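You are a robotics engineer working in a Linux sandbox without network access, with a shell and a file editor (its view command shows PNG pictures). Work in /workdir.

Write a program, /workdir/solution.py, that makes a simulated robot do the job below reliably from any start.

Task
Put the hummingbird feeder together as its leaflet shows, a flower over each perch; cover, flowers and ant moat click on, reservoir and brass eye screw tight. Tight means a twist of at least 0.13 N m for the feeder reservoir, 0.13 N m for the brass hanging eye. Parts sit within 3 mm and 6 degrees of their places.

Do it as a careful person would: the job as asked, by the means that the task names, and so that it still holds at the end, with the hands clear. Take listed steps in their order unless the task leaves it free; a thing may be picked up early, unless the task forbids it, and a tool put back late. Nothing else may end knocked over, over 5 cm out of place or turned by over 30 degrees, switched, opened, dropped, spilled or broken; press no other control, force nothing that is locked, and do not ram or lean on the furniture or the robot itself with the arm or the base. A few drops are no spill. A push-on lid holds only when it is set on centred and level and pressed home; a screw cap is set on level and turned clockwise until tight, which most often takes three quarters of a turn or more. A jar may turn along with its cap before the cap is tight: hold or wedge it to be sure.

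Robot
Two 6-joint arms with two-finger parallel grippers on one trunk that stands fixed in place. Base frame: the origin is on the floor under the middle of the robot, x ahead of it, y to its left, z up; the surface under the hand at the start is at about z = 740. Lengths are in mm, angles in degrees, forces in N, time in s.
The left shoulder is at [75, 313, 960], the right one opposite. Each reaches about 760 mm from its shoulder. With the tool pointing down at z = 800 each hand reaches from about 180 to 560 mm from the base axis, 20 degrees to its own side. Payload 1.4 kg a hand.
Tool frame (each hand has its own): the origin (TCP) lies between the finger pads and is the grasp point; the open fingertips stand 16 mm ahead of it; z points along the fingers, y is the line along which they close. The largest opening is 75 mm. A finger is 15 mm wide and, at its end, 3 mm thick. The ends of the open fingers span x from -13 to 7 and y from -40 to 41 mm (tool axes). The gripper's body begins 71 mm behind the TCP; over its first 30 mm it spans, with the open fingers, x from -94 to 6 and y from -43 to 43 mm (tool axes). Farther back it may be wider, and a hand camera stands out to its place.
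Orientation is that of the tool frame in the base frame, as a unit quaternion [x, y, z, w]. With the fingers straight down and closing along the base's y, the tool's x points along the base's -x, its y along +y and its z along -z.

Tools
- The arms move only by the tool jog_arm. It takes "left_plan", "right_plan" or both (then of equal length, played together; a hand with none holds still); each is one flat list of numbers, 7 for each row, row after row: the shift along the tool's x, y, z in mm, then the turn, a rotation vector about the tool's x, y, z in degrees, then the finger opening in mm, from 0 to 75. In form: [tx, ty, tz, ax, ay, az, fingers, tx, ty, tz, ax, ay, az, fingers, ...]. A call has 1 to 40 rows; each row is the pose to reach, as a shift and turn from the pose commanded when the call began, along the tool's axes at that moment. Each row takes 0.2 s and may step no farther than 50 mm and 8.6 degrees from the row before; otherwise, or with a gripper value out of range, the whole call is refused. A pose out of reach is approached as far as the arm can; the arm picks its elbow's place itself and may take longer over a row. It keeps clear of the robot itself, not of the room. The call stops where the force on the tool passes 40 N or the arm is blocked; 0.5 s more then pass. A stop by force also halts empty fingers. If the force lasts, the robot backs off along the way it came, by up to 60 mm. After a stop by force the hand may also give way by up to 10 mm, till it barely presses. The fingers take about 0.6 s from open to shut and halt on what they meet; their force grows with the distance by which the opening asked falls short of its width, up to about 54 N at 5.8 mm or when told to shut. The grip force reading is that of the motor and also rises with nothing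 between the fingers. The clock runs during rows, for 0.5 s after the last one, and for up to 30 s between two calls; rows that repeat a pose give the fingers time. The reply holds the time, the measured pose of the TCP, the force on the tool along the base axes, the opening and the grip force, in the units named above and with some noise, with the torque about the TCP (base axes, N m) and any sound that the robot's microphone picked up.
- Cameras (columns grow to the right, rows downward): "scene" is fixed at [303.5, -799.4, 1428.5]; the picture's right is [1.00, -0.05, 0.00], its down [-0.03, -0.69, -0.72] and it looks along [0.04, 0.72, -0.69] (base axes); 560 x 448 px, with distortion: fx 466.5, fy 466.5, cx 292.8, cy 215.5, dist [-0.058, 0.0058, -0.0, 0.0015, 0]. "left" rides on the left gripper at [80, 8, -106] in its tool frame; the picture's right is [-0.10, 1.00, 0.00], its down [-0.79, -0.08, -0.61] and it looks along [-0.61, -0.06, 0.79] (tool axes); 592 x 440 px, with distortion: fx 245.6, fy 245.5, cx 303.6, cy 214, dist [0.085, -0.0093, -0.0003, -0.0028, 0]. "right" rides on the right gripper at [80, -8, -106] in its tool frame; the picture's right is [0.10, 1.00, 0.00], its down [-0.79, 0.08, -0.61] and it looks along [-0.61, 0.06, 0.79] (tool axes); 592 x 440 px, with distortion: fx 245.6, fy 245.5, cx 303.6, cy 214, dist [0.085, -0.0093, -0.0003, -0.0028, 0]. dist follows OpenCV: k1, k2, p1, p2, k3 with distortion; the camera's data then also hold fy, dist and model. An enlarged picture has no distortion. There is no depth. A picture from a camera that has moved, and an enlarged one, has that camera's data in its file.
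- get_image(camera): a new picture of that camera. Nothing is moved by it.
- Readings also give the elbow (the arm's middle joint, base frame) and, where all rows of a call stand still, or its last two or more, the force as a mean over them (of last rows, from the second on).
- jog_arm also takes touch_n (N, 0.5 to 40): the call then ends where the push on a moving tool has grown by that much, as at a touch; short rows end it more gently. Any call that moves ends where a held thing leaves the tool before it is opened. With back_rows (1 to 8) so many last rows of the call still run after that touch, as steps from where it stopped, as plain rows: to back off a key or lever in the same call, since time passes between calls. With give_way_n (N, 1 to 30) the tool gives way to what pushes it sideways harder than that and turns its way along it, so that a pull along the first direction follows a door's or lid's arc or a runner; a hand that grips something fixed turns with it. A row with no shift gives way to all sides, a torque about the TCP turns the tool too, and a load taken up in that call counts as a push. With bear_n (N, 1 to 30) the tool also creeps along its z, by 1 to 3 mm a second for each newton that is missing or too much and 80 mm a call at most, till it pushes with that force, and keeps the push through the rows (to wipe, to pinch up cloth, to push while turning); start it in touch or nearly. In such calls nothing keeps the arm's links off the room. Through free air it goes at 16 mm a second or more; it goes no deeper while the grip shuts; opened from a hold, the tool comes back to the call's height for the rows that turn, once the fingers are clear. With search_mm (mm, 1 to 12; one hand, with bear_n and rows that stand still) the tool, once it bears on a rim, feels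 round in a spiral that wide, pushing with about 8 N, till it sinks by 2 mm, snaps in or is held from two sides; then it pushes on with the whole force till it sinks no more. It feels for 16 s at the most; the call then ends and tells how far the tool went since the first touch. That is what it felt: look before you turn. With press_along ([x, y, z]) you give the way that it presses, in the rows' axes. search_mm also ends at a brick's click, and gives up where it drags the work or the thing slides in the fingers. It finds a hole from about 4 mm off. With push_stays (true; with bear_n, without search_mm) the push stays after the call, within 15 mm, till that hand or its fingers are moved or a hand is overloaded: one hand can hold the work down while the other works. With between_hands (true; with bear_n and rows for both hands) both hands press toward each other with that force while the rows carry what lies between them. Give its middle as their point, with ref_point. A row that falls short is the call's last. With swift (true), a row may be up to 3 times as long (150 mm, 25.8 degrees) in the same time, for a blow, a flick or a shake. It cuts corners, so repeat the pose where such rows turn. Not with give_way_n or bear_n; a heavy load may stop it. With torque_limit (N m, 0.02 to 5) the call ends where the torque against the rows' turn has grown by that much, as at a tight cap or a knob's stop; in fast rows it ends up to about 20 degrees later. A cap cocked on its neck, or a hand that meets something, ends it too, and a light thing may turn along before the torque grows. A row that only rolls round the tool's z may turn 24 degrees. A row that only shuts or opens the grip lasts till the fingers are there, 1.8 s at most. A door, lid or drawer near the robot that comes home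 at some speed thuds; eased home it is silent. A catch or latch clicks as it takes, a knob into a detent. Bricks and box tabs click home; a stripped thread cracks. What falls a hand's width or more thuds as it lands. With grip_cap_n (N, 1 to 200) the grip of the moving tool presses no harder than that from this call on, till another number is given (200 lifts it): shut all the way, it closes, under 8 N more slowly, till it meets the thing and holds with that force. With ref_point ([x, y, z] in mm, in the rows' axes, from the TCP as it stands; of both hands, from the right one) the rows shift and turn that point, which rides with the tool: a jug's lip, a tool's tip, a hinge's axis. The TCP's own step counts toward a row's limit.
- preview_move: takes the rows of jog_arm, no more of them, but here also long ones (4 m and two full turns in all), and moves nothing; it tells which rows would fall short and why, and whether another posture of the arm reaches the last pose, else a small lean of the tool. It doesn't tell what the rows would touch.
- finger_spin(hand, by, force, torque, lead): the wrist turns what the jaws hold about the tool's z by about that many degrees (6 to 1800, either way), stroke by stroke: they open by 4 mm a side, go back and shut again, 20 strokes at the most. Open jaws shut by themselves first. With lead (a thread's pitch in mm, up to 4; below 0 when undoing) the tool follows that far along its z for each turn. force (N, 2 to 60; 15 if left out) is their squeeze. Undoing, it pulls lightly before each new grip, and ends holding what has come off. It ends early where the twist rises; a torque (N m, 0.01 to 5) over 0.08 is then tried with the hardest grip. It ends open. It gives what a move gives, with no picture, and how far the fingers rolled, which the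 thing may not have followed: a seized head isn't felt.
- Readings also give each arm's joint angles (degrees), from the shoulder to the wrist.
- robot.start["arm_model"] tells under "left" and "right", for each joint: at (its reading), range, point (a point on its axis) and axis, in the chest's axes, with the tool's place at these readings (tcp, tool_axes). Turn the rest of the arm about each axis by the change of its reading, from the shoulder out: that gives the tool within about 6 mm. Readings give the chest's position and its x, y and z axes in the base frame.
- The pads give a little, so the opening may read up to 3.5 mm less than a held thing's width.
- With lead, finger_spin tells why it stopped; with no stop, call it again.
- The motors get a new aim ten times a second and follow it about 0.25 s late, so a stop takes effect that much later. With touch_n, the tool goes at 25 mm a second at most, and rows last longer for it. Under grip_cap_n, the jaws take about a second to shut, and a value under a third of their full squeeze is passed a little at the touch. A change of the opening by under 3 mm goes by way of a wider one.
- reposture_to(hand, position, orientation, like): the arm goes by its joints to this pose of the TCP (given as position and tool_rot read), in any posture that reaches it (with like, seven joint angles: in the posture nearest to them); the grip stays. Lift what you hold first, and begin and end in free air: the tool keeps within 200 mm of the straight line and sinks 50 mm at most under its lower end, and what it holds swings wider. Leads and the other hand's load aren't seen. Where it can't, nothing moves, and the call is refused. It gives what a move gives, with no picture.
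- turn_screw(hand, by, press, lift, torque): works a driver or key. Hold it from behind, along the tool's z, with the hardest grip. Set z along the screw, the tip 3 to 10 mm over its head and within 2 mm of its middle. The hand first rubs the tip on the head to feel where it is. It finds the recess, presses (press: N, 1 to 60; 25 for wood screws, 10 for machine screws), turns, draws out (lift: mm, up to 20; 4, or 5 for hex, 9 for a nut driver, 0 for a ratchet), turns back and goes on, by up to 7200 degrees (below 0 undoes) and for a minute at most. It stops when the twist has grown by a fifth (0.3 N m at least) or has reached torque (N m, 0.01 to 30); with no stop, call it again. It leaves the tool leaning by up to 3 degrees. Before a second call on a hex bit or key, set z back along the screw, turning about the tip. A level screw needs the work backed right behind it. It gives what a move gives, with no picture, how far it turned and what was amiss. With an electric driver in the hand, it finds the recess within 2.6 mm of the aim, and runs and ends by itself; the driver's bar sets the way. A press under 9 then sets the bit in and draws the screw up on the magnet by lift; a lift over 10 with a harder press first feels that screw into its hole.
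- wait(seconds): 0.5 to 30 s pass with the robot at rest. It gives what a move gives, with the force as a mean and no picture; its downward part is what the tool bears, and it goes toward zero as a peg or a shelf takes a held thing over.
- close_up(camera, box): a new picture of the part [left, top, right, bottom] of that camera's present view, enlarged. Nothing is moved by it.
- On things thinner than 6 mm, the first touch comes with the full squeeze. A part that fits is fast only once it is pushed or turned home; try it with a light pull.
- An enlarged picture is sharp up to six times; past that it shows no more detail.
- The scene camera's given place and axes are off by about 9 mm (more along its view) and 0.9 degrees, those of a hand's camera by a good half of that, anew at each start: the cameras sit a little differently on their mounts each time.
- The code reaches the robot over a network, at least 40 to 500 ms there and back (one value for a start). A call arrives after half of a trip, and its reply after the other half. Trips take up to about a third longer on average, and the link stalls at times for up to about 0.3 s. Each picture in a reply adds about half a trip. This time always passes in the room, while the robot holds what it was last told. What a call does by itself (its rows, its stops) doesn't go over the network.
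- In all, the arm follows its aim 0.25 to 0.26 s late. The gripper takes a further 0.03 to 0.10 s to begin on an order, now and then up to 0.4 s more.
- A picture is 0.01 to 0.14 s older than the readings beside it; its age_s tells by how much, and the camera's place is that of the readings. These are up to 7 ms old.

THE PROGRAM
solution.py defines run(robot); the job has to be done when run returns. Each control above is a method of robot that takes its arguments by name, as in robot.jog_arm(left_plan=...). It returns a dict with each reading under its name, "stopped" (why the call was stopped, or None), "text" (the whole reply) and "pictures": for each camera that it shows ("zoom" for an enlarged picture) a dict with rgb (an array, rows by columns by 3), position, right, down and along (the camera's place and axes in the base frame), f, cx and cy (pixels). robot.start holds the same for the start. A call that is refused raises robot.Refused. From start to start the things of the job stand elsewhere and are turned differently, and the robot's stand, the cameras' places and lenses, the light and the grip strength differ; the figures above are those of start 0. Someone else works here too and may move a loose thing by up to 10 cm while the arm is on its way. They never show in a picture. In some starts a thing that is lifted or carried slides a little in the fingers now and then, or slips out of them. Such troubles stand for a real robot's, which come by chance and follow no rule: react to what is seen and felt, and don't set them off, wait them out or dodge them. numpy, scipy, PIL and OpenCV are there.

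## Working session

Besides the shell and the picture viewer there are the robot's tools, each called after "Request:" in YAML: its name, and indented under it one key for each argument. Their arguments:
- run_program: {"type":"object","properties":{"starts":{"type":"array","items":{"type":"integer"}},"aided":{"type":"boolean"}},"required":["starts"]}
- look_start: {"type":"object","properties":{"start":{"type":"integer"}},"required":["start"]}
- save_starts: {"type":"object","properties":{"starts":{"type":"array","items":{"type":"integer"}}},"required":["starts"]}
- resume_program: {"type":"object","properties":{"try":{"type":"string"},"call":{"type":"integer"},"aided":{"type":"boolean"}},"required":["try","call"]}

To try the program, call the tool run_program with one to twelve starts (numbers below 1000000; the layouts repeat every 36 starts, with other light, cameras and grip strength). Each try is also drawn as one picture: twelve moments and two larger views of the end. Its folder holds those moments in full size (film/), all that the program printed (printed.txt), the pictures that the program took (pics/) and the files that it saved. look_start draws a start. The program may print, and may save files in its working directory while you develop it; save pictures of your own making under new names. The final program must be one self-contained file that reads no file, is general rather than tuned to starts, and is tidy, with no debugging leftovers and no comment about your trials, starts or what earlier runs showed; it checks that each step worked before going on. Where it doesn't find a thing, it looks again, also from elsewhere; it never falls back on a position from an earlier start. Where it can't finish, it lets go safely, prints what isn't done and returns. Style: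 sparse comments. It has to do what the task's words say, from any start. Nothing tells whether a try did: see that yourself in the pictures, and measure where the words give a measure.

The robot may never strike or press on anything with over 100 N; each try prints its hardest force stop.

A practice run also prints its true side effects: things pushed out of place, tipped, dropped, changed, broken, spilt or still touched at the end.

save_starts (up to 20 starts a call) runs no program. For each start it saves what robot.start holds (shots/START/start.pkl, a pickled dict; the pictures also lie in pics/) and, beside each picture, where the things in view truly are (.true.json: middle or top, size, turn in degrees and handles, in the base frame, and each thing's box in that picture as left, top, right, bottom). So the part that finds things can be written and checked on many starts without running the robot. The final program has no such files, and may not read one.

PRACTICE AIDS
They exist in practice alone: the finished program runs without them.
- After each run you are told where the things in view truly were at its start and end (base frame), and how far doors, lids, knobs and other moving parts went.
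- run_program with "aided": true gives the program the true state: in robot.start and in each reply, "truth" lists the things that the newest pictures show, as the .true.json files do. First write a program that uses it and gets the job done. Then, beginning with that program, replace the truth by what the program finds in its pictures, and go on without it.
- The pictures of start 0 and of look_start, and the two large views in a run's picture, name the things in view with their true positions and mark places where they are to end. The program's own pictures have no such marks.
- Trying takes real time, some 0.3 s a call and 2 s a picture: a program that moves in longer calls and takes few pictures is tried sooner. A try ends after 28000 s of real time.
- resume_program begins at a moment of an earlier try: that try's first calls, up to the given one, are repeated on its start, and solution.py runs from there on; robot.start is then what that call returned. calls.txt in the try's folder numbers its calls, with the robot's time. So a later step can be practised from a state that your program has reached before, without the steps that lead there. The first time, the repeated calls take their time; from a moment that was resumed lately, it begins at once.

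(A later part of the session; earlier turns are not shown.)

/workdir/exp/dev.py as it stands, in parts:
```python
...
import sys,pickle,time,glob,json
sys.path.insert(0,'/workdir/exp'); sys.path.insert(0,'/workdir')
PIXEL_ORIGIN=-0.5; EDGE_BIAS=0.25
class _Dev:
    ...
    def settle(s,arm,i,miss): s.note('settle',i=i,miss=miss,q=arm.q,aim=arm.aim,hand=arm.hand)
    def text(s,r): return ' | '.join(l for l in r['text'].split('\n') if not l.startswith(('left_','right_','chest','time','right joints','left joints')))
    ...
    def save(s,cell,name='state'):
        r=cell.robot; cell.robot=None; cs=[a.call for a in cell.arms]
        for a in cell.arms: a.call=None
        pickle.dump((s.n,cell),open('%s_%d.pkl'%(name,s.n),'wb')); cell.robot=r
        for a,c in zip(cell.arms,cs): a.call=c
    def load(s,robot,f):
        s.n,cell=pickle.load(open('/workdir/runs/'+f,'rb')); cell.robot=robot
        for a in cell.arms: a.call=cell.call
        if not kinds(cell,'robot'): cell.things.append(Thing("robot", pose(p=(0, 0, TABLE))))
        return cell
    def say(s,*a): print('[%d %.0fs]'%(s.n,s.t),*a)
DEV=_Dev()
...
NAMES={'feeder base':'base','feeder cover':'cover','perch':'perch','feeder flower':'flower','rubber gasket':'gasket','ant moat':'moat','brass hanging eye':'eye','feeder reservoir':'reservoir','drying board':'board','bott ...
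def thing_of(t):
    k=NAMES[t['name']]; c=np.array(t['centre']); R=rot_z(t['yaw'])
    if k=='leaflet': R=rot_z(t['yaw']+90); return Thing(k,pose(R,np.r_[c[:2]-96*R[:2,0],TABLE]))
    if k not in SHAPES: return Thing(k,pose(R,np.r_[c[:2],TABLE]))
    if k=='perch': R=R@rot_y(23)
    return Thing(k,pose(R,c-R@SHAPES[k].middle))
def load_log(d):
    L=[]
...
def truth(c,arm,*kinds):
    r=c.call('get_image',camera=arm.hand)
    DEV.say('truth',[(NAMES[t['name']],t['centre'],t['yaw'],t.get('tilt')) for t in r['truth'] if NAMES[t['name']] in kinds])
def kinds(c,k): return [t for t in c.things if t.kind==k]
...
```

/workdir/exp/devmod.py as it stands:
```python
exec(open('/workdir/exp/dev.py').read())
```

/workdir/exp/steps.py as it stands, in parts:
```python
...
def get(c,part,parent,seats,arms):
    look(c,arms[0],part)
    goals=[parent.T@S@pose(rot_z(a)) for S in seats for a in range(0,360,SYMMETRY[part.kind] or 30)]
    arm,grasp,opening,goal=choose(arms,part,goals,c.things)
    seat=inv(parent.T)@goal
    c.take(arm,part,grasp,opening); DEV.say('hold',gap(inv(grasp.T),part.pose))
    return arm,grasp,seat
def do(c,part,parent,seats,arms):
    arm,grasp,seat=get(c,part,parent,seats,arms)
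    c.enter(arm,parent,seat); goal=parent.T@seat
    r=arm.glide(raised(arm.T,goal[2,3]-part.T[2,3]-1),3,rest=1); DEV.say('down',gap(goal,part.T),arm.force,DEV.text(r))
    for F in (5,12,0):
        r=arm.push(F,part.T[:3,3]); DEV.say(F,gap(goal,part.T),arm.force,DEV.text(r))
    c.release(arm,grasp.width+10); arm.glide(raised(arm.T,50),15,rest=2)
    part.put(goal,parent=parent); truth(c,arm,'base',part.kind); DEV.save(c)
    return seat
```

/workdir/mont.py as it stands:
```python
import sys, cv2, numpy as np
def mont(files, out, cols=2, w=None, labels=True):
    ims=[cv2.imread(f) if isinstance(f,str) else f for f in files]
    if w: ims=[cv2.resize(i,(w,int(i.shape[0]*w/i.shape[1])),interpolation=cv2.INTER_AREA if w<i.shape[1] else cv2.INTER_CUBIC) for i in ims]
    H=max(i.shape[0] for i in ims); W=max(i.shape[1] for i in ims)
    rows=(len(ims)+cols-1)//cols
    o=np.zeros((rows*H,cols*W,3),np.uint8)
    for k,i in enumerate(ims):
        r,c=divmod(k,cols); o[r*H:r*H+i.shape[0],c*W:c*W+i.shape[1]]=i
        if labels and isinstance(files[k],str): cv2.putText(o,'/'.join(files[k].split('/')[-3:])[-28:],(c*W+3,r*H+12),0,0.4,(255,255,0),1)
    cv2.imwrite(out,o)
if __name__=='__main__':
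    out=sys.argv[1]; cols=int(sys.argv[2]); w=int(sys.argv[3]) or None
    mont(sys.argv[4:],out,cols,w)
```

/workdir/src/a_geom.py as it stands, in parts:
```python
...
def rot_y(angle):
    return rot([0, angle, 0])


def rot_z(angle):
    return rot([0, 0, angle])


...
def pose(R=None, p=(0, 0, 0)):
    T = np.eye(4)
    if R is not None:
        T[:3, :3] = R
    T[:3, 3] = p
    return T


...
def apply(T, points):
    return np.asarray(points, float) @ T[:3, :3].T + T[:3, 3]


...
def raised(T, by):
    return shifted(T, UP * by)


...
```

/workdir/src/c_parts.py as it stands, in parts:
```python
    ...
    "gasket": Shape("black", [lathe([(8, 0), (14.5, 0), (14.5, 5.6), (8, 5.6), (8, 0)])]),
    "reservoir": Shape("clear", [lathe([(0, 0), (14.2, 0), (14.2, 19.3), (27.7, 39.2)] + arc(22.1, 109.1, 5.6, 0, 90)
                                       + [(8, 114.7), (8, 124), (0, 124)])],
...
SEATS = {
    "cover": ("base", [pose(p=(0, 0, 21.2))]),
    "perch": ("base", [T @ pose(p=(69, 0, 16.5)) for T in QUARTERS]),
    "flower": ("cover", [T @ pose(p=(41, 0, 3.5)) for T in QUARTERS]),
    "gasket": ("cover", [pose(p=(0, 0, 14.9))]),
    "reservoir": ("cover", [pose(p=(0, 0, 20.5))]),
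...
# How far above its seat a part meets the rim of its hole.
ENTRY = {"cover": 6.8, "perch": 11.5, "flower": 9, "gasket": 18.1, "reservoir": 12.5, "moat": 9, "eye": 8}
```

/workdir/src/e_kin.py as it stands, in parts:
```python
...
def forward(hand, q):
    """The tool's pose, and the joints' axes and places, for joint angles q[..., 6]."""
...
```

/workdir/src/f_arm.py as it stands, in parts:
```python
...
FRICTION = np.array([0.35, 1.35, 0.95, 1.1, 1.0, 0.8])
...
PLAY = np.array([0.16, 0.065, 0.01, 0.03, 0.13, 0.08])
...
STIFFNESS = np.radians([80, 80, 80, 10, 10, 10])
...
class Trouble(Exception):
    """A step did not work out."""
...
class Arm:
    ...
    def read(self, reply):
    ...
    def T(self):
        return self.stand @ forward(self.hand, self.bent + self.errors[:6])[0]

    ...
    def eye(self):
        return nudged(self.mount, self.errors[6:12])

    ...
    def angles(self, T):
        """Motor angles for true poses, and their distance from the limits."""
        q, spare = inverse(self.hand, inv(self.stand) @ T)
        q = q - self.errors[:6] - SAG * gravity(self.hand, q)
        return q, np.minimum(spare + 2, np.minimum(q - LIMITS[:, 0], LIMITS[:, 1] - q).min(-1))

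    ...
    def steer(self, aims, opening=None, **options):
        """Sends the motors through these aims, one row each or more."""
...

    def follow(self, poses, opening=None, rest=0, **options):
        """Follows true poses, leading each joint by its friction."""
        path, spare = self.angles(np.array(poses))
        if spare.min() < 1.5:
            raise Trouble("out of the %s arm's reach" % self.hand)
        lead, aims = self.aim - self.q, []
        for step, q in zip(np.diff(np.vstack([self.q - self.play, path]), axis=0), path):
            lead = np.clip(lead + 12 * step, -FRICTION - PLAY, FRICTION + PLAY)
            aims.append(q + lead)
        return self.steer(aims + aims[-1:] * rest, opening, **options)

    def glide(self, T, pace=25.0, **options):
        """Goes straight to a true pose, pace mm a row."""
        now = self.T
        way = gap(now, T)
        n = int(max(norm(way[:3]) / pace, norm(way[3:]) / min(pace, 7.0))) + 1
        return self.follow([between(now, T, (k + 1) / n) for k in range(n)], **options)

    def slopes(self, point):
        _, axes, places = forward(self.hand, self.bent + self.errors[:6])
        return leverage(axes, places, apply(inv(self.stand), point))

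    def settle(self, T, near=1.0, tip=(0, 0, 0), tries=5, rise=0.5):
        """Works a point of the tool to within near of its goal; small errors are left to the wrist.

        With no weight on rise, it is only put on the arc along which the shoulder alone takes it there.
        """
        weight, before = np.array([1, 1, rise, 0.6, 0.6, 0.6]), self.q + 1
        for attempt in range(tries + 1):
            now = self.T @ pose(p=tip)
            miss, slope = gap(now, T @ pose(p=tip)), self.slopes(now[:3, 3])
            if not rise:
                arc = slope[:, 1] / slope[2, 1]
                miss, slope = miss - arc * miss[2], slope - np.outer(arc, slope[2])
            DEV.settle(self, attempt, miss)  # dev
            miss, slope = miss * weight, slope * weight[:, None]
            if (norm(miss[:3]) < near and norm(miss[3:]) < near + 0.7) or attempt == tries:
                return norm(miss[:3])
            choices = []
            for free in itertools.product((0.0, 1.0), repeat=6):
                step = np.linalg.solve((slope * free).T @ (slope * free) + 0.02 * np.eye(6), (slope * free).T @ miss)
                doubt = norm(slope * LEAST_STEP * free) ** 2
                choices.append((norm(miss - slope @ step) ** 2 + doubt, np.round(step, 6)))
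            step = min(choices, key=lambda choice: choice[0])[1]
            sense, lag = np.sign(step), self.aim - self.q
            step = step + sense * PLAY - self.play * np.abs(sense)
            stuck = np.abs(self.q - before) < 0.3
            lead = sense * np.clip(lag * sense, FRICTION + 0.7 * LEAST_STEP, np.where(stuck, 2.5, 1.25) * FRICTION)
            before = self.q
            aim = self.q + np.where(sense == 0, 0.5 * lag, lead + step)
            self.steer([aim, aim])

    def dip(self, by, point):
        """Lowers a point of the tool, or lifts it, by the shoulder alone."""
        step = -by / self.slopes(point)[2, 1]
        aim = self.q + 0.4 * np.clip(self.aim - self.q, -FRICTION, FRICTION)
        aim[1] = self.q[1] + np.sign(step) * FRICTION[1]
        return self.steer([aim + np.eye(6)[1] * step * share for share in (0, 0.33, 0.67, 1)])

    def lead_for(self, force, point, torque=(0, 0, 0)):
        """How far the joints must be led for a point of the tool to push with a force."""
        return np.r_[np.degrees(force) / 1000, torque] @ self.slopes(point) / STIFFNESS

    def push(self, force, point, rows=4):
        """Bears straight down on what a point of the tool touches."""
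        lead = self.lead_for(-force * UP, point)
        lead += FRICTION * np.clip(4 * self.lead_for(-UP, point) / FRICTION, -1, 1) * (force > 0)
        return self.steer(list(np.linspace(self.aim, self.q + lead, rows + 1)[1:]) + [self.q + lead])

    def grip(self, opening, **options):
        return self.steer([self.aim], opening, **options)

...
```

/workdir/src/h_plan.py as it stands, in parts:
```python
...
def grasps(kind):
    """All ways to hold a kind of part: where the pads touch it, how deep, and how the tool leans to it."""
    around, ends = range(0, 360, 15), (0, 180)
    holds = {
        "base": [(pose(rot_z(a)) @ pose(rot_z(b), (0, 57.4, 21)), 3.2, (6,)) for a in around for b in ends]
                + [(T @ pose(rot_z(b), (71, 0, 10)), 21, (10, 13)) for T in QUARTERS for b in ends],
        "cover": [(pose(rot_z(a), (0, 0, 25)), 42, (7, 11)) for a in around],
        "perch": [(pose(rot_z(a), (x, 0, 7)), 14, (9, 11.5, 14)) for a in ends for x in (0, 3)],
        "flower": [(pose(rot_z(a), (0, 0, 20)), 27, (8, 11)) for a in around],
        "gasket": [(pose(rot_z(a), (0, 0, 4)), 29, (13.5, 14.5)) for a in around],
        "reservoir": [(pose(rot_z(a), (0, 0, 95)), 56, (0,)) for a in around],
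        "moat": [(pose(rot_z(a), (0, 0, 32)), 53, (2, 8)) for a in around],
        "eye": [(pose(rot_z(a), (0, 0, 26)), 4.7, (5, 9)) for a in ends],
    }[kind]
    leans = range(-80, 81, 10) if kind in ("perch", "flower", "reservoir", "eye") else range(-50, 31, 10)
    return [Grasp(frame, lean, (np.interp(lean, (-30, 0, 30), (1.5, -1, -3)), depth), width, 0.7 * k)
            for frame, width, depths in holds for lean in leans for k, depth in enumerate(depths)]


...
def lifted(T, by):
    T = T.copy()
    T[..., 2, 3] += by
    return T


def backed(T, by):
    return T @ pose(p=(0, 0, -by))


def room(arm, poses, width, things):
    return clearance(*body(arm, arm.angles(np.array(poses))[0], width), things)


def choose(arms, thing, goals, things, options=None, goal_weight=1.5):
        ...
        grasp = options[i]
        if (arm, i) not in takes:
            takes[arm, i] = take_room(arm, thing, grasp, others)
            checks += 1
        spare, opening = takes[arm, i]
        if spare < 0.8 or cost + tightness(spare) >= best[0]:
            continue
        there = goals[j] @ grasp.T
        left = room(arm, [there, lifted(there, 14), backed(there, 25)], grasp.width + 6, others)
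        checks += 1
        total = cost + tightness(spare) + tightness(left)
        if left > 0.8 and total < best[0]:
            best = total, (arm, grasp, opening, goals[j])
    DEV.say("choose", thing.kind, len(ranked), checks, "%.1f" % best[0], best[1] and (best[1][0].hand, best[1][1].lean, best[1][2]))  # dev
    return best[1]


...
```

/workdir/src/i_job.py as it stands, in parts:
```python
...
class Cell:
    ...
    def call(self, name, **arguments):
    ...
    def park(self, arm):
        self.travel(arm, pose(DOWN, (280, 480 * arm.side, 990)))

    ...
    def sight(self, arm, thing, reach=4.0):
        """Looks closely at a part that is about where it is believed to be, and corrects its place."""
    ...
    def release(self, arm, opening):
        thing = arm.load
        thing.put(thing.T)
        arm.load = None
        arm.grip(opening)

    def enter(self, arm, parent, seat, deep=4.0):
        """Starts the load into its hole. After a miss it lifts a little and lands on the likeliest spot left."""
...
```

View /workdir/tmp/p.png

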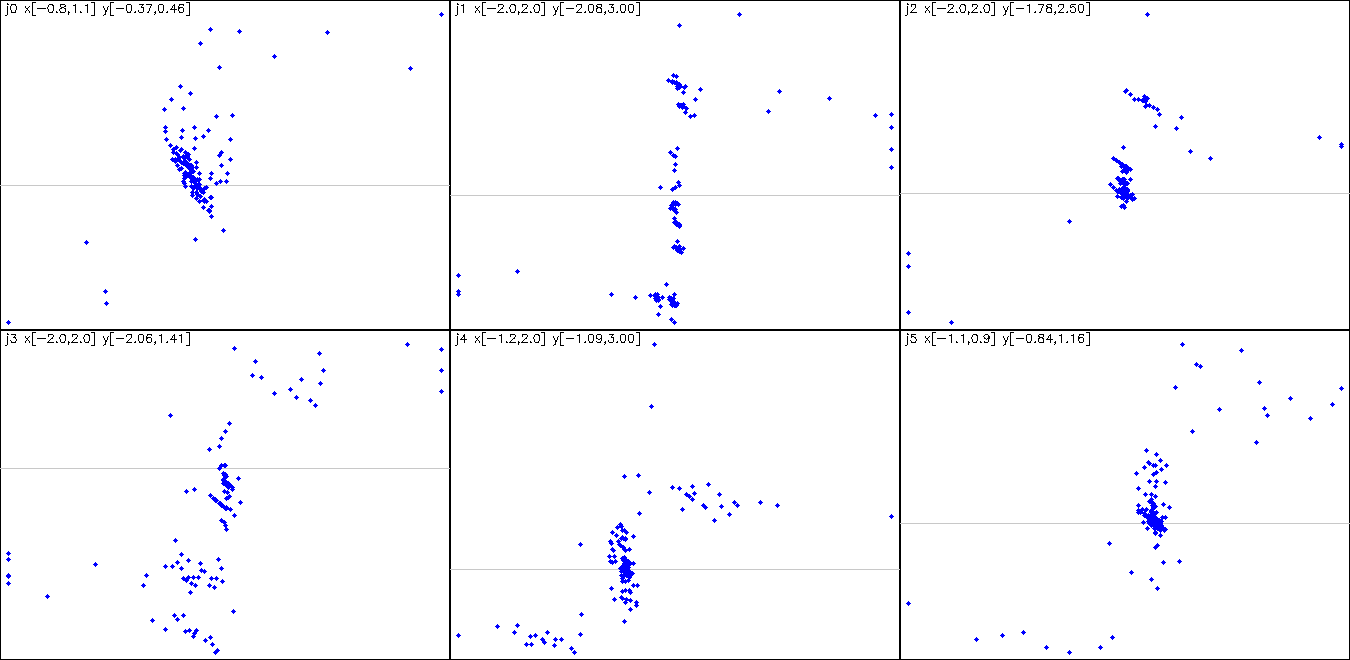

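```bash
cd /workdir; python3 - <<'E'
p='/workdir/src/f_arm.py'; s=open(p).read()
i=s.index('    def dip('); j=s.index('    def lead_for(')
s=s[:i]+'''    def dip(self, by, point):
        """Lowers a point of the tool, or lifts it, by the shoulder alone."""
        step, lag = -by / self.slopes(point)[2, 1], self.aim - self.q
        aim = self.q + 0.4 * np.clip(lag, -FRICTION, FRICTION)
        aim[1] = self.q[1] + np.sign(step) * np.clip(np.sign(step) * lag[1], FRICTION[1] + 0.2, 2.4)
        return self.steer([aim + np.eye(6)[1] * step * share for share in (0, 0.33, 0.67, 1)])

'''+s[j:]
s=s.replace('''            for free in itertools.product((0.0, 1.0), repeat=6):
''','''            for free in itertools.product((0, 1), *[(0, 1)[:1 + (rise > 0)]] * 2, (0, 1), (0, 1), (0, 1)):
''')
open(p,'w').write(s)
p='/workdir/src/c_parts.py'; s=open(p).read()
s=s.replace("pose(p=(41, 0, 3.5))","pose(p=(41, 0, 3.3))")
open(p,'w').write(s)
p='/workdir/exp/dev.py'; s=open(p).read()
s=s.replace("    if k=='perch': R=R@rot_y(23)\n","    if k=='perch': R=R@rot_y(23)\n    if k=='flower': R=R@rot_z(30)\n")
open(p,'w').write(s)
E
cat > solution.py <<'E'
import sys; sys.path.insert(0,'/workdir/exp')
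from devmod import *
exec(open('/workdir/exp/steps.py').read())
@guarded
def run(robot):
    c=DEV.load(robot,'019_start16/state_198.pkl'); L,R=c.arms
    base,cover=c.base,kinds(c,'cover')[0]; g=kinds(c,'gasket')[0]; res=kinds(c,'reservoir')[0]
    c.park(R)
    arm,grasp,seat=get(c,g,cover,SEATS['gasket'][1],[L]); DEV.save(c)
    c.enter(arm,cover,seat,2.0); goal=cover.T@seat
    DEV.say('in',gap(goal,g.T)); c.release(arm,36); arm.glide(raised(arm.T,30),15,rest=2)
    g.put(goal,parent=cover); truth(c,arm,'base','gasket'); c.sight(arm,base); DEV.save(c)
    arm,grasp,seat=get(c,res,cover,SEATS['reservoir'][1],[L]); DEV.save(c)
E
python3 - <<'E'
p='/workdir/src/h_plan.py'; s=open(p).read()
s=s.replace('''        left = room(arm, [there, lifted(there, 14), backed(there, 25)], grasp.width + 6, others)
''','''        if thing.kind == "gasket":
            there = lifted(there, 15.5)
        left = room(arm, [there, lifted(there, 14), backed(there, 25)], grasp.width + 6, others)
''')
s=s.replace('''"gasket": [(pose(rot_z(a), (0, 0, 4)), 29, (13.5, 14.5)) for a in around],''','''"gasket": [(pose(rot_z(a), (0, 0, 4)), 29, (14, 15)) for a in around],''')
s=s.replace("if left > 0.8 and total","if left > (-1 if thing.kind == 'gasket' else 0.8) and total")
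open(p,'w').write(s)
E
```

```text
(no output)
```

Request:
resume_program:
  try: "019_start16"
  call: 198
  aided: true

```text
start 16: the program ran to its end; ended at 305 s after 84 calls; force stops 0; side effects: feeder bottle is still touched; picture: runs/020_start16/film.png
truly, at the start (base frame, mm): feeder base middle [362.0, 79.0, 754.0], turned 97.0 degrees; perch middle [529.0, 115.0, 747.0], turned 142.0 degrees; perch middle [247.0, -322.0, 747.0], turned -159.0 degrees; perch middle [560.0, -436.0, 747.0], turned -37.0 degrees; perch middle [344.0, -81.0, 747.0], turned -113.0 degrees; rubber gasket middle [273.0, 432.0, 743.0], turned 176.0 degrees; feeder cover middle [323.0, 260.0, 756.0], turned 79.0 degrees; feeder flower middle [556.0, -189.0, 750.0], turned -103.0 degrees; feeder flower middle [293.0, -41.0, 750.0], turned -83.0 degrees; feeder flower middle [275.0, -141.0, 750.0], turned -54.0 degrees; feeder flower middle [310.0, -425.0, 750.0], turned -51.0 degrees; feeder reservoir middle [488.0, 355.0, 802.0], turned -74.0 degrees; ant moat middle [439.0, 434.0, 761.0], turned 172.0 degrees; brass hanging eye middle [219.0, 141.0, 761.0], turned 171.0 degrees; drying board middle [395.0, -235.0, 749.0], turned -90.0 degrees; bottle stand middle [485.0, 250.0, 748.0], turned -90.0 degrees
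truly, at the end (base frame, mm): feeder base middle [362.0, 78.0, 754.0], turned 98.0 degrees; perch middle [351.0, 163.0, 757.0], turned 98.0 degrees; perch middle [247.0, -322.0, 747.0], turned -159.0 degrees; perch middle [560.0, -436.0, 747.0], turned -37.0 degrees; perch middle [344.0, -81.0, 747.0], turned -113.0 degrees; rubber gasket middle [362.0, 79.0, 778.0], turned 98.0 degrees; feeder cover middle [362.0, 78.0, 778.0], turned -82.0 degrees; feeder flower middle [556.0, -189.0, 750.0], turned -103.0 degrees; feeder flower middle [368.0, 38.0, 775.0], turned 97.0 degrees; feeder flower middle [275.0, -141.0, 750.0], turned -54.0 degrees; feeder flower middle [310.0, -425.0, 750.0], turned -51.0 degrees; feeder reservoir middle [483.0, 355.0, 840.0], turned -74.0 degrees; ant moat middle [439.0, 434.0, 761.0], turned 172.0 degrees; brass hanging eye middle [219.0, 141.0, 761.0], turned 171.0 degrees; bottle stand middle [485.0, 250.0, 748.0], turned -90.0 degrees; drying board middle [395.0, -235.0, 749.0], turned -90.0 degrees
[202 214s] fit gasket score 0.85 shown 1.00 [ 7.87  7.01  1.61 -0.28 -0.05 -0.67]
[202 214s] choose gasket 1708 502 2.2 ('left', 0, 51)
[206 222s] fit gasket score 0.96 shown 1.00 [-1.31  1.55  1.12  0.72 -0.48  0.53]
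[212 228s] at grasp [ 0.52  0.36  0.3  -0.29  0.34  0.04]
[213 229s] gripped 27.0
[215 231s] fit held gasket score 0.93 shown 0.81 [ 2.56 -0.83  0.14 -0.43  0.16 -0.02]
[215 231s] hold [ 0.31 -0.84 -0.86 -0.38  0.23 -0.04]
[219 235s] fit base score 0.96 shown 0.82 [-0.11 -0.66 -1.84 -0.34 -0.18  0.53]
[221 237s] fit base score 0.97 shown 0.73 [-1.69 -1.69 -0.64 -0.18  0.02 -0.17]
[227 245s] peck [0. 0.] hover [ 1.78 -1.39 23.06] landed [-0.44  0.25 17.38] then [-0.4   0.23 17.08] [ 0.9 -0.1  5.7] 
[231 249s] fit base score 0.97 shown 0.74 [ 0.08 -1.14  0.26 -0.29 -0.02 -0.04]
[237 256s] peck [ 0.25 -0.25] hover [ 1.93 -1.57 21.83] landed [ 0.32 -0.37 17.43] then [ 0.19 -0.27 17.21] [ 0.4 -1.   5. ] 
[241 260s] fit base score 0.97 shown 0.77 [ 0.11 -0.33 -0.07 -0.33 -0.07 -0.03]
[247 267s] peck [0.75 0.75] hover [ 2.68 -0.38 22.7 ] landed [ 0.77  1.05 17.44] then [ 0.73  1.08 17.1 ] [ 0.2 -0.4  6.3] 
[251 272s] fit base score 0.97 shown 0.75 [ 0.11 -0.09  0.11 -0.26 -0.06  0.  ]
[257 279s] peck [-0.75 -0.75] hover [ 1.54 -2.53 21.3 ] landed [-0.07 -1.31 17.07] then [-0.01 -1.36 16.69] [ 0.7 -0.7  4.9] 
[260 282s] fit base score 0.96 shown 0.76 [-0.12 -0.43  0.17 -0.34 -0.02 -0.15]
[264 287s] peck [-1.  -0.5] hover [ 0.03 -1.05 20.97] landed [-1.6   0.2  16.73] then [-1.63  0.22 16.51] [1.1 0.5 4.8] 
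[264 287s] in [-1.63  0.22 16.51  0.38  0.59  0.13]
[267 290s] truth [('base', [362.0, 78.0, 754.0], 98.0, 0), ('gasket', [362.0, 79.0, 778.0], 98.0, 0)]
[268 290s] fit base score 0.95 shown 0.80 [ 1.26  3.72 -0.05 -0.13 -0.1   0.23]
[272 295s] fit reservoir score 0.61 shown 1.00 [ 7.54  3.34 -0.17 -0.08  0.11 -9.09]
[272 295s] choose reservoir 778 8 0.9 ('left', -10, 75)
[275 298s] fit reservoir score 0.69 shown 1.00 [-1.47  1.74 -0.82  0.06  0.73 -0.32]
[279 302s] at grasp [ 0.08 -0.49 -0.96 -0.13  0.1   0.04]
[280 304s] gripped 54.4
[282 305s] fit held reservoir score 0.63 shown 0.90 [ 0.75 -0.63  1.08 -0.08  0.28  0.27]
[282 305s] hold [ 2.44 -0.88  1.49  0.07  0.63  0.23]
[282 305s] cpu 11.706001372
```

```bash
cd /workdir; head -32 runs/020_start16/printed.txt | cut -c1-200;  python3 mont.py tmp/m.png 4 400 $(ls runs/020_start16/dbg/* | head -12)
```

```text
[202 214s] fit gasket score 0.85 shown 1.00 [ 7.87  7.01  1.61 -0.28 -0.05 -0.67]
[202 214s] choose gasket 1708 502 2.2 ('left', 0, 51)
[206 222s] fit gasket score 0.96 shown 1.00 [-1.31  1.55  1.12  0.72 -0.48  0.53]
[212 228s] at grasp [ 0.52  0.36  0.3  -0.29  0.34  0.04]
[213 229s] gripped 27.0
[215 231s] fit held gasket score 0.93 shown 0.81 [ 2.56 -0.83  0.14 -0.43  0.16 -0.02]
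[215 231s] hold [ 0.31 -0.84 -0.86 -0.38  0.23 -0.04]
[219 235s] fit base score 0.96 shown 0.82 [-0.11 -0.66 -1.84 -0.34 -0.18  0.53]
[221 237s] fit base score 0.97 shown 0.73 [-1.69 -1.69 -0.64 -0.18  0.02 -0.17]
[227 245s] peck [0. 0.] hover [ 1.78 -1.39 23.06] landed [-0.44  0.25 17.38] then [-0.4   0.23 17.08] [ 0.9 -0.1  5.7] 
[231 249s] fit base score 0.97 shown 0.74 [ 0.08 -1.14  0.26 -0.29 -0.02 -0.04]
[237 256s] peck [ 0.25 -0.25] hover [ 1.93 -1.57 21.83] landed [ 0.32 -0.37 17.43] then [ 0.19 -0.27 17.21] [ 0.4 -1.   5. ] 
[241 260s] fit base score 0.97 shown 0.77 [ 0.11 -0.33 -0.07 -0.33 -0.07 -0.03]
[247 267s] peck [0.75 0.75] hover [ 2.68 -0.38 22.7 ] landed [ 0.77  1.05 17.44] then [ 0.73  1.08 17.1 ] [ 0.2 -0.4  6.3] 
[251 272s] fit base score 0.97 shown 0.75 [ 0.11 -0.09  0.11 -0.26 -0.06  0.  ]
[257 279s] peck [-0.75 -0.75] hover [ 1.54 -2.53 21.3 ] landed [-0.07 -1.31 17.07] then [-0.01 -1.36 16.69] [ 0.7 -0.7  4.9] 
[260 282s] fit base score 0.96 shown 0.76 [-0.12 -0.43  0.17 -0.34 -0.02 -0.15]
[264 287s] peck [-1.  -0.5] hover [ 0.03 -1.05 20.97] landed [-1.6   0.2  16.73] then [-1.63  0.22 16.51] [1.1 0.5 4.8] 
[264 287s] in [-1.63  0.22 16.51  0.38  0.59  0.13]
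[267 290s] truth [('base', [362.0, 78.0, 754.0], 98.0, 0), ('gasket', [362.0, 79.0, 778.0], 98.0, 0)]
[268 290s] fit base score 0.95 shown 0.80 [ 1.26  3.72 -0.05 -0.13 -0.1   0.23]
[272 295s] fit reservoir score 0.61 shown 1.00 [ 7.54  3.34 -0.17 -0.08  0.11 -9.09]
[272 295s] choose reservoir 778 8 0.9 ('left', -10, 75)
[275 298s] fit reservoir score 0.69 shown 1.00 [-1.47  1.74 -0.82  0.06  0.73 -0.32]
[279 302s] at grasp [ 0.08 -0.49 -0.96 -0.13  0.1   0.04]
[280 304s] gripped 54.4
[282 305s] fit held reservoir score 0.63 shown 0.90 [ 0.75 -0.63  1.08 -0.08  0.28  0.27]
[282 305s] hold [ 2.44 -0.88  1.49  0.07  0.63  0.23]
[282 305s] cpu 11.706001372
```

View /workdir/tmp/m.png

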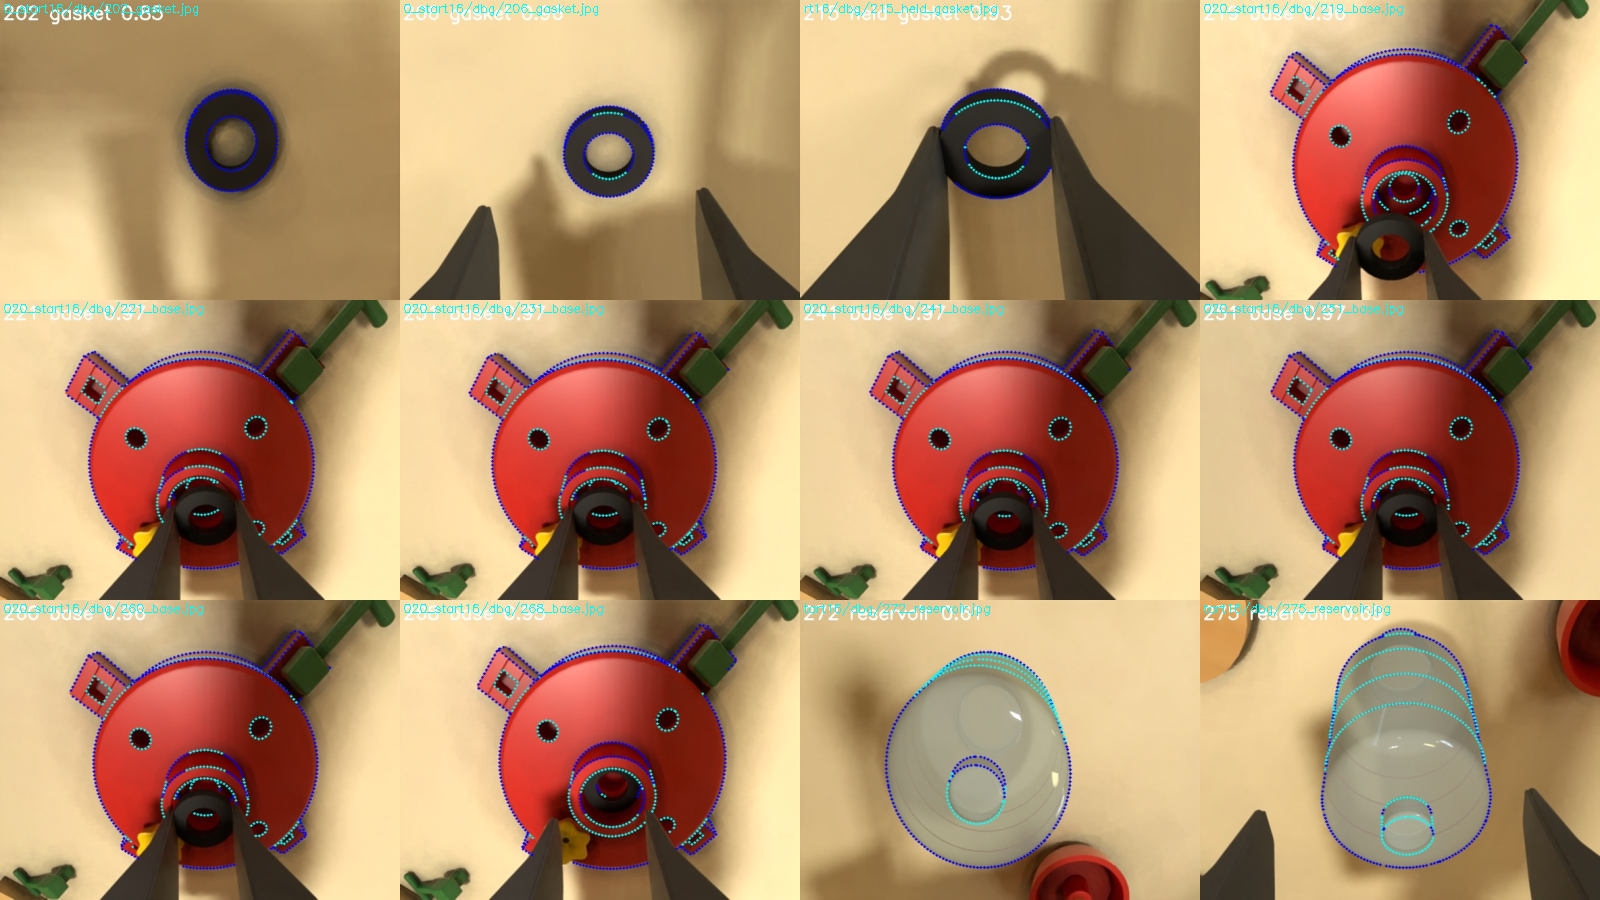

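```bash
cd /workdir
python3 - <<'E'
p='/workdir/src/f_arm.py'; s=open(p).read()
i=s.index('    def follow('); j=s.index('    def glide(')
s=s[:i]+'''    def follow(self, poses, opening=None, rest=0, force=0.0, tip=(0, 0, 0), **options):
        """Follows true poses, leading each joint by its friction, and by what it takes to bear down with a force."""
        path, spare = self.angles(np.array(poses))
        if spare.min() < 1.5:
            raise Trouble("out of the %s arm's reach" % self.hand)
        lead, aims = self.aim - self.q - self.bearing(self.q, force, tip), []
        for step, q in zip(np.diff(np.vstack([self.q - self.play, path]), axis=0), path):
            lead = np.clip(lead + 12 * step, -FRICTION - PLAY, FRICTION + PLAY)
            aims.append(q + lead + self.bearing(q, force, tip))
        return self.steer(aims + aims[-1:] * rest, opening, **options)

    def bearing(self, q, force, tip):
        """How far the joints must be led for a point of the tool to bear down with a force."""
        T, axes, places = forward(self.hand, q + self.errors[:6])
        return -force * np.cross(axes, apply(T, tip) - places)[:, 2] / 1000 / STIFFNESS

'''+s[j:]
i=s.index('    def lead_for('); j=s.index('    def grip(')
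s=s[:i]+'''    def push(self, force, tip, rows=4):
        """Bears straight down on what a point of the tool touches."""
        lead = self.bearing(self.q, force, tip)
        lead += FRICTION * np.clip(self.bearing(self.q, 4, tip) / FRICTION, -1, 1) * (force > 0)
        return self.steer(list(np.linspace(self.aim, self.q + lead, rows + 1)[1:]) + [self.q + lead])

'''+s[j:]
open(p,'w').write(s)
p='/workdir/src/c_parts.py'; s=open(p).read()
s=s.replace('"gasket": ("cover", [pose(p=(0, 0, 14.9))])','"gasket": ("cover", [pose(p=(0, 0, 14))])').replace('"gasket": 18.1','"gasket": 19')
open(p,'w').write(s)
E
sed -i 's/arm.push(F,part.T\[:3,3\])/arm.push(F,part.pose[:3,3])/' exp/steps.py
cat > solution.py <<'E'
import sys; sys.path.insert(0,'/workdir/exp')
from devmod import *
exec(open('/workdir/exp/steps.py').read())
@guarded
def run(robot):
    c=DEV.load(robot,'020_start16/state_282.pkl'); L,R=c.arms; arm=L
    base,cover=c.base,kinds(c,'cover')[0]; res=arm.load; H=inv(res.pose)
    S=SEATS['reservoir'][1][0]
    for a in range(0,360,20): 
        T=cover.T@S@pose(rot_z(a))@H; q,sp=arm.angles(raised(T,45)); print(a,round(sp),q[5].round(),end='; ')
    ok=[a for a in range(0,360,10) if all(arm.angles(raised(cover.T@S@pose(rot_z(a-b))@H,h))[1]>4 for b in (0,40,80,120) for h in (0,45))]; print(ok)
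    seat=S@pose(rot_z(ok[len(ok)//2]))
    c.enter(arm,cover,seat,3); goal=cover.T@seat; tip=res.pose[:3,3]
    for F in (3,8):
        r=arm.push(F,tip); DEV.say(F,gap(goal,res.T),arm.force,DEV.text(r))
    truth(c,arm,'base','reservoir'); DEV.save(c)
    T0=res.T
    for k in range(4):
        r=arm.follow([pose(rot_z(-30*k-a)@T0[:3,:3],np.r_[T0[:2,3],res.T[2,3]])@H for a in range(5,31,5)],rest=1,force=6,tip=tip)
        DEV.say(k,gap(goal,res.T),arm.force,arm.torque,arm.aim-arm.q,DEV.text(r)); truth(c,arm,'base','reservoir')
    DEV.save(c)
E
```

```text
(no output)
```

Request:
resume_program:
  try: "020_start16"
  call: 282
  aided: true

```text
start 16: the program ran to its end; ended at 333 s after 25 calls; force stops 0; side effects: feeder bottle is still touched; picture: runs/021_start16/film.png
truly, at the start (base frame, mm): feeder base middle [362.0, 79.0, 754.0], turned 97.0 degrees; perch middle [529.0, 115.0, 747.0], turned 142.0 degrees; perch middle [247.0, -322.0, 747.0], turned -159.0 degrees; perch middle [560.0, -436.0, 747.0], turned -37.0 degrees; perch middle [344.0, -81.0, 747.0], turned -113.0 degrees; rubber gasket middle [273.0, 432.0, 743.0], turned 176.0 degrees; feeder cover middle [323.0, 260.0, 756.0], turned 79.0 degrees; feeder flower middle [556.0, -189.0, 750.0], turned -103.0 degrees; feeder flower middle [293.0, -41.0, 750.0], turned -83.0 degrees; feeder flower middle [275.0, -141.0, 750.0], turned -54.0 degrees; feeder flower middle [310.0, -425.0, 750.0], turned -51.0 degrees; feeder reservoir middle [488.0, 355.0, 802.0], turned -74.0 degrees; ant moat middle [439.0, 434.0, 761.0], turned 172.0 degrees; brass hanging eye middle [219.0, 141.0, 761.0], turned 171.0 degrees; drying board middle [395.0, -235.0, 749.0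], turned -90.0 degrees; bottle stand middle [485.0, 250.0, 748.0], turned -90.0 degrees
truly, at the end (base frame, mm): feeder base middle [361.0, 79.0, 754.0], turned 97.0 degrees; perch middle [350.0, 163.0, 757.0], turned 97.0 degrees; perch middle [247.0, -322.0, 747.0], turned -159.0 degrees; perch middle [560.0, -436.0, 747.0], turned -37.0 degrees; perch middle [344.0, -81.0, 747.0], turned -113.0 degrees; rubber gasket middle [360.0, 78.0, 778.0], turned 97.0 degrees; feeder cover middle [361.0, 78.0, 777.0], turned -83.0 degrees; feeder flower middle [556.0, -189.0, 750.0], turned -103.0 degrees; feeder flower middle [366.0, 38.0, 775.0], turned 96.0 degrees; feeder flower middle [275.0, -141.0, 750.0], turned -54.0 degrees; feeder flower middle [310.0, -425.0, 750.0], turned -51.0 degrees; feeder reservoir middle [361.0, 78.0, 848.0], turned 167.0 degrees; ant moat middle [439.0, 434.0, 761.0], turned 172.0 degrees; brass hanging eye middle [219.0, 141.0, 761.0], turned 171.0 degrees; bottle stand middle [485.0, 250.0, 748.0], turned -90.0 degrees; drying board middle [395.0, -235.0, 749.0], turned -90.0 degrees
0 -34 152.0; 20 -54 172.0; 40 -51 -168.0; 60 -30 -147.0; 80 -10 -127.0; 100 11 -106.0; 120 19 -86.0; 140 23 -66.0; 160 26 -46.0; 180 28 -26.0; 200 30 -7.0; 220 30 12.0; 240 29 31.0; 260 26 50.0; 280 23 70.0; 300 19 90.0; 320 7 111.0; 340 -13 131.0; [220, 230, 240, 250, 260, 270, 280, 290, 300, 310, 320]
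[285 308s] fit base score 0.94 shown 0.56 [ 1.88  1.15 -0.25 -0.01 -0.12 -0.  ]
[290 314s] fit base score 0.95 shown 0.54 [-1.02 -2.28  0.02 -0.15 -0.07 -0.31]
[296 321s] peck [0. 0.] hover [ 0.43 -1.37 17.19] landed [-1.58  0.05 10.65] then [-0.73 -0.5   6.85] [0.2 0.  1.1] 
[297 323s] 3 [-1.23 -0.    5.27 -0.06  0.73 -0.11] [0.4 0.8 3.7] 
[298 324s] 8 [-1.76  0.37  4.25  0.02  0.86 -0.11] [ 0.5 -1.1  9.9] heard: pop
[299 324s] truth [('base', [361.0, 79.0, 754.0], 98.0, 0), ('reservoir', [360.0, 78.0, 850.0], -73.0, 1)]
[300 327s] 0 [ -1.23  -0.11   3.64  -0.19   1.14 -29.67] [-0.9  1.4  5.8] [-0.25  0.02  0.02] [ 0.7   2.53  0.45 -1.37 -0.2  -0.97] 
[301 327s] truth [('base', [361.0, 79.0, 754.0], 97.0, 0), ('reservoir', [361.0, 78.0, 849.0], -103.0, 0)]
[302 329s] 1 [ -2.4   -0.18   3.36  -0.13   0.88 -59.44] [ 2.5 -1.5  7.1] [0.17 0.34 0.04] [ 0.65  0.26  1.96 -1.19 -0.47 -1.26] 
[303 329s] truth [('base', [361.0, 79.0, 754.0], 97.0, 0), ('reservoir', [361.0, 79.0, 849.0], -133.0, 0)]
[304 331s] 2 [ -2.9   -0.31   3.45   0.18   0.56 -89.57] [ 3.  -1.6  7.4] [0.05 0.23 0.05] [ 0.51  0.32  1.81  1.13 -0.84 -1.25] 
[305 331s] truth [('base', [361.0, 79.0, 754.0], 97.0, 0), ('reservoir', [361.0, 79.0, 848.0], -163.0, 0)]
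[306 333s] 3 [  -3.43   -0.01    2.66    0.25    0.65 -119.39] [ 2.4 -1.1  7. ] [0.12 0.25 0.03] [ 0.49 -0.04  2.16  0.92 -1.05 -1.42] 
[307 333s] truth [('base', [361.0, 79.0, 754.0], 97.0, 0), ('reservoir', [361.0, 78.0, 848.0], 167.0, 0)]
[307 333s] cpu 4.0049749
```

```bash
cd /workdir; cat > solution.py <<'E'
import sys; sys.path.insert(0,'/workdir/exp')
from devmod import *
exec(open('/workdir/exp/steps.py').read())
@guarded
def run(robot):
    c=DEV.load(robot,'021_start16/state_307.pkl'); L,R=c.arms; arm=L
    base,cover=c.base,kinds(c,'cover')[0]; res=arm.load; H=inv(res.pose); tip=res.pose[:3,3]
    goal=cover.T@SEATS['reservoir'][1][0]
    def spin(T0,a): return pose(rot_z(a)@T0[:3,:3],T0[:3,3])
    for s in range(3):
        arm.push(0,tip,2); arm.grip(72); T0=res.T
        back=max(a for a in range(0,200,10) if all(arm.angles(spin(T0,b)@H)[1]>6 for b in range(0,a+1,10)))
        arm.follow([spin(T0,a)@H for a in np.linspace(0,back,back//8+2)[1:]],rest=1); arm.settle(spin(T0,back)@H,1.5,(0,0,0),2); arm.grip(0); DEV.say('back',back,arm.width); T0=res.T
        for k in range(min(back//30,6)):
            r=arm.follow([pose(rot_z(-30*k-a)@T0[:3,:3],np.r_[T0[:2,3],res.T[2,3]])@H for a in range(5,31,5)],rest=1,force=10,tip=tip)
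            t=c.call('get_image',camera='left')['truth']; t={NAMES[x['name']]:x for x in t}
            DEV.say(gap(goal,res.T)[:3],arm.force,arm.torque[2],(arm.aim-arm.q)[5].round(2),DEV.text(r),[(t[k]['centre'],t[k]['yaw']) for k in ('base','reservoir')])
        DEV.save(c)
E
```

```text
(no output)
```

Request:
resume_program:
  try: "021_start16"
  call: 307
  aided: true

```text
start 16: the program ran to its end; ended at 393 s after 45 calls; force stops 0; side effects: feeder bottle is still touched; picture: runs/022_start16/film.png
truly, at the start (base frame, mm): feeder base middle [362.0, 79.0, 754.0], turned 97.0 degrees; perch middle [529.0, 115.0, 747.0], turned 142.0 degrees; perch middle [247.0, -322.0, 747.0], turned -159.0 degrees; perch middle [560.0, -436.0, 747.0], turned -37.0 degrees; perch middle [344.0, -81.0, 747.0], turned -113.0 degrees; rubber gasket middle [273.0, 432.0, 743.0], turned 176.0 degrees; feeder cover middle [323.0, 260.0, 756.0], turned 79.0 degrees; feeder flower middle [556.0, -189.0, 750.0], turned -103.0 degrees; feeder flower middle [293.0, -41.0, 750.0], turned -83.0 degrees; feeder flower middle [275.0, -141.0, 750.0], turned -54.0 degrees; feeder flower middle [310.0, -425.0, 750.0], turned -51.0 degrees; feeder reservoir middle [488.0, 355.0, 802.0], turned -74.0 degrees; ant moat middle [439.0, 434.0, 761.0], turned 172.0 degrees; brass hanging eye middle [219.0, 141.0, 761.0], turned 171.0 degrees; drying board middle [395.0, -235.0, 749.0], turned -90.0 degrees; bottle stand middle [485.0, 250.0, 748.0], turned -90.0 degrees
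truly, at the end (base frame, mm): feeder base middle [354.0, 84.0, 754.0], turned 96.0 degrees; perch middle [345.0, 168.0, 757.0], turned 96.0 degrees; perch middle [247.0, -322.0, 747.0], turned -159.0 degrees; perch middle [560.0, -436.0, 747.0], turned -37.0 degrees; perch middle [344.0, -81.0, 747.0], turned -113.0 degrees; rubber gasket middle [353.0, 84.0, 778.0], turned 87.0 degrees; feeder cover middle [354.0, 84.0, 778.0], turned -93.0 degrees; feeder flower middle [556.0, -189.0, 750.0], turned -103.0 degrees; feeder flower middle [352.0, 43.0, 775.0], turned 86.0 degrees; feeder flower middle [275.0, -141.0, 750.0], turned -54.0 degrees; feeder flower middle [310.0, -425.0, 750.0], turned -51.0 degrees; feeder reservoir middle [354.0, 84.0, 845.0], turned 108.0 degrees; ant moat middle [439.0, 434.0, 761.0], turned 172.0 degrees; brass hanging eye middle [219.0, 141.0, 761.0], turned 171.0 degrees; bottle stand middle [485.0, 250.0, 748.0], turned -90.0 degrees; drying board middle [395.0, -235.0, 749.0], turned -90.0 degrees
[313 344s] back 170 54.5
[315 346s] [-2.01 -0.08  0.97] [ 2.5 -2.5  5.3] 0.07 -1.27  [([359.0, 79.0, 754.0], 97.0), ([359.0, 78.0, 848.0], 137.0)]
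[317 348s] [-2.03  0.45  0.19] [-1.  -0.4  6.4] 0.05 -1.25  [([359.0, 79.0, 754.0], 97.0), ([359.0, 79.0, 848.0], 107.0)]
[319 350s] [-2.51  0.01 -0.31] [-2.4  1.2 10.4] 0.06 -1.48  [([359.0, 79.0, 754.0], 97.0), ([360.0, 79.0, 847.0], 77.0)]
[321 352s] [-3.39  0.27 -0.55] [-4.5  1.3  9.6] 0.05 -1.36  [([359.0, 79.0, 754.0], 97.0), ([361.0, 79.0, 847.0], 47.0)]
[323 354s] [-3.33  0.47 -0.54] [-3.   1.3 13.6] 0.07 -1.3  [([359.0, 79.0, 754.0], 97.0), ([361.0, 79.0, 847.0], 17.0)]
[329 365s] back 150 54.5
[331 367s] [-1.67  2.48 -3.69] [ 3.  -1.4  8.3] 0.04 -1.41  [([359.0, 80.0, 754.0], 97.0), ([358.0, 81.0, 847.0], -12.0)]
[333 369s] [-2.27  1.54 -3.94] [-3.   1.3 10.4] 0.07 -1.16  [([359.0, 80.0, 754.0], 97.0), ([359.0, 81.0, 846.0], -43.0)]
[335 371s] [-4.06  0.89 -4.33] [-3.6  0.9  9.2] 0.01 -1.11  [([359.0, 80.0, 754.0], 97.0), ([359.0, 81.0, 846.0], -73.0)]
[337 373s] [-5.3   1.04 -4.38] [-4.5  1.4  9.7] 0.05 -1.45  [([359.0, 80.0, 754.0], 97.0), ([359.0, 81.0, 846.0], -102.0)]
[339 375s] [-5.7   1.97 -4.31] [-4.4  2.3 11.8] 0.05 -1.4  [([359.0, 80.0, 754.0], 97.0), ([360.0, 81.0, 846.0], -132.0)]
[344 385s] back 140 54.9
[346 387s] [-7.16  3.53 -5.54] [-2.2  1.6  8.2] 0.05 -1.04  [([353.0, 84.0, 754.0], 96.0), ([354.0, 84.0, 846.0], -163.0)]
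[348 389s] [-10.19   3.35  -5.99] [-2.8  3.1 11.3] 0.05 -1.09 heard: snap [([354.0, 84.0, 754.0], 96.0), ([354.0, 84.0, 845.0], 167.0)]
[350 391s] [-12.49   4.88  -6.2 ] [-3.6  2.2 11.9] 0.03 -1.3  [([354.0, 84.0, 754.0], 96.0), ([354.0, 84.0, 845.0], 138.0)]
[352 393s] [-13.31   6.95  -6.46] [-2.4  2.  11.2] 0.03 -1.36  [([354.0, 84.0, 754.0], 96.0), ([354.0, 84.0, 845.0], 108.0)]
[352 393s] cpu 2.567503202
```

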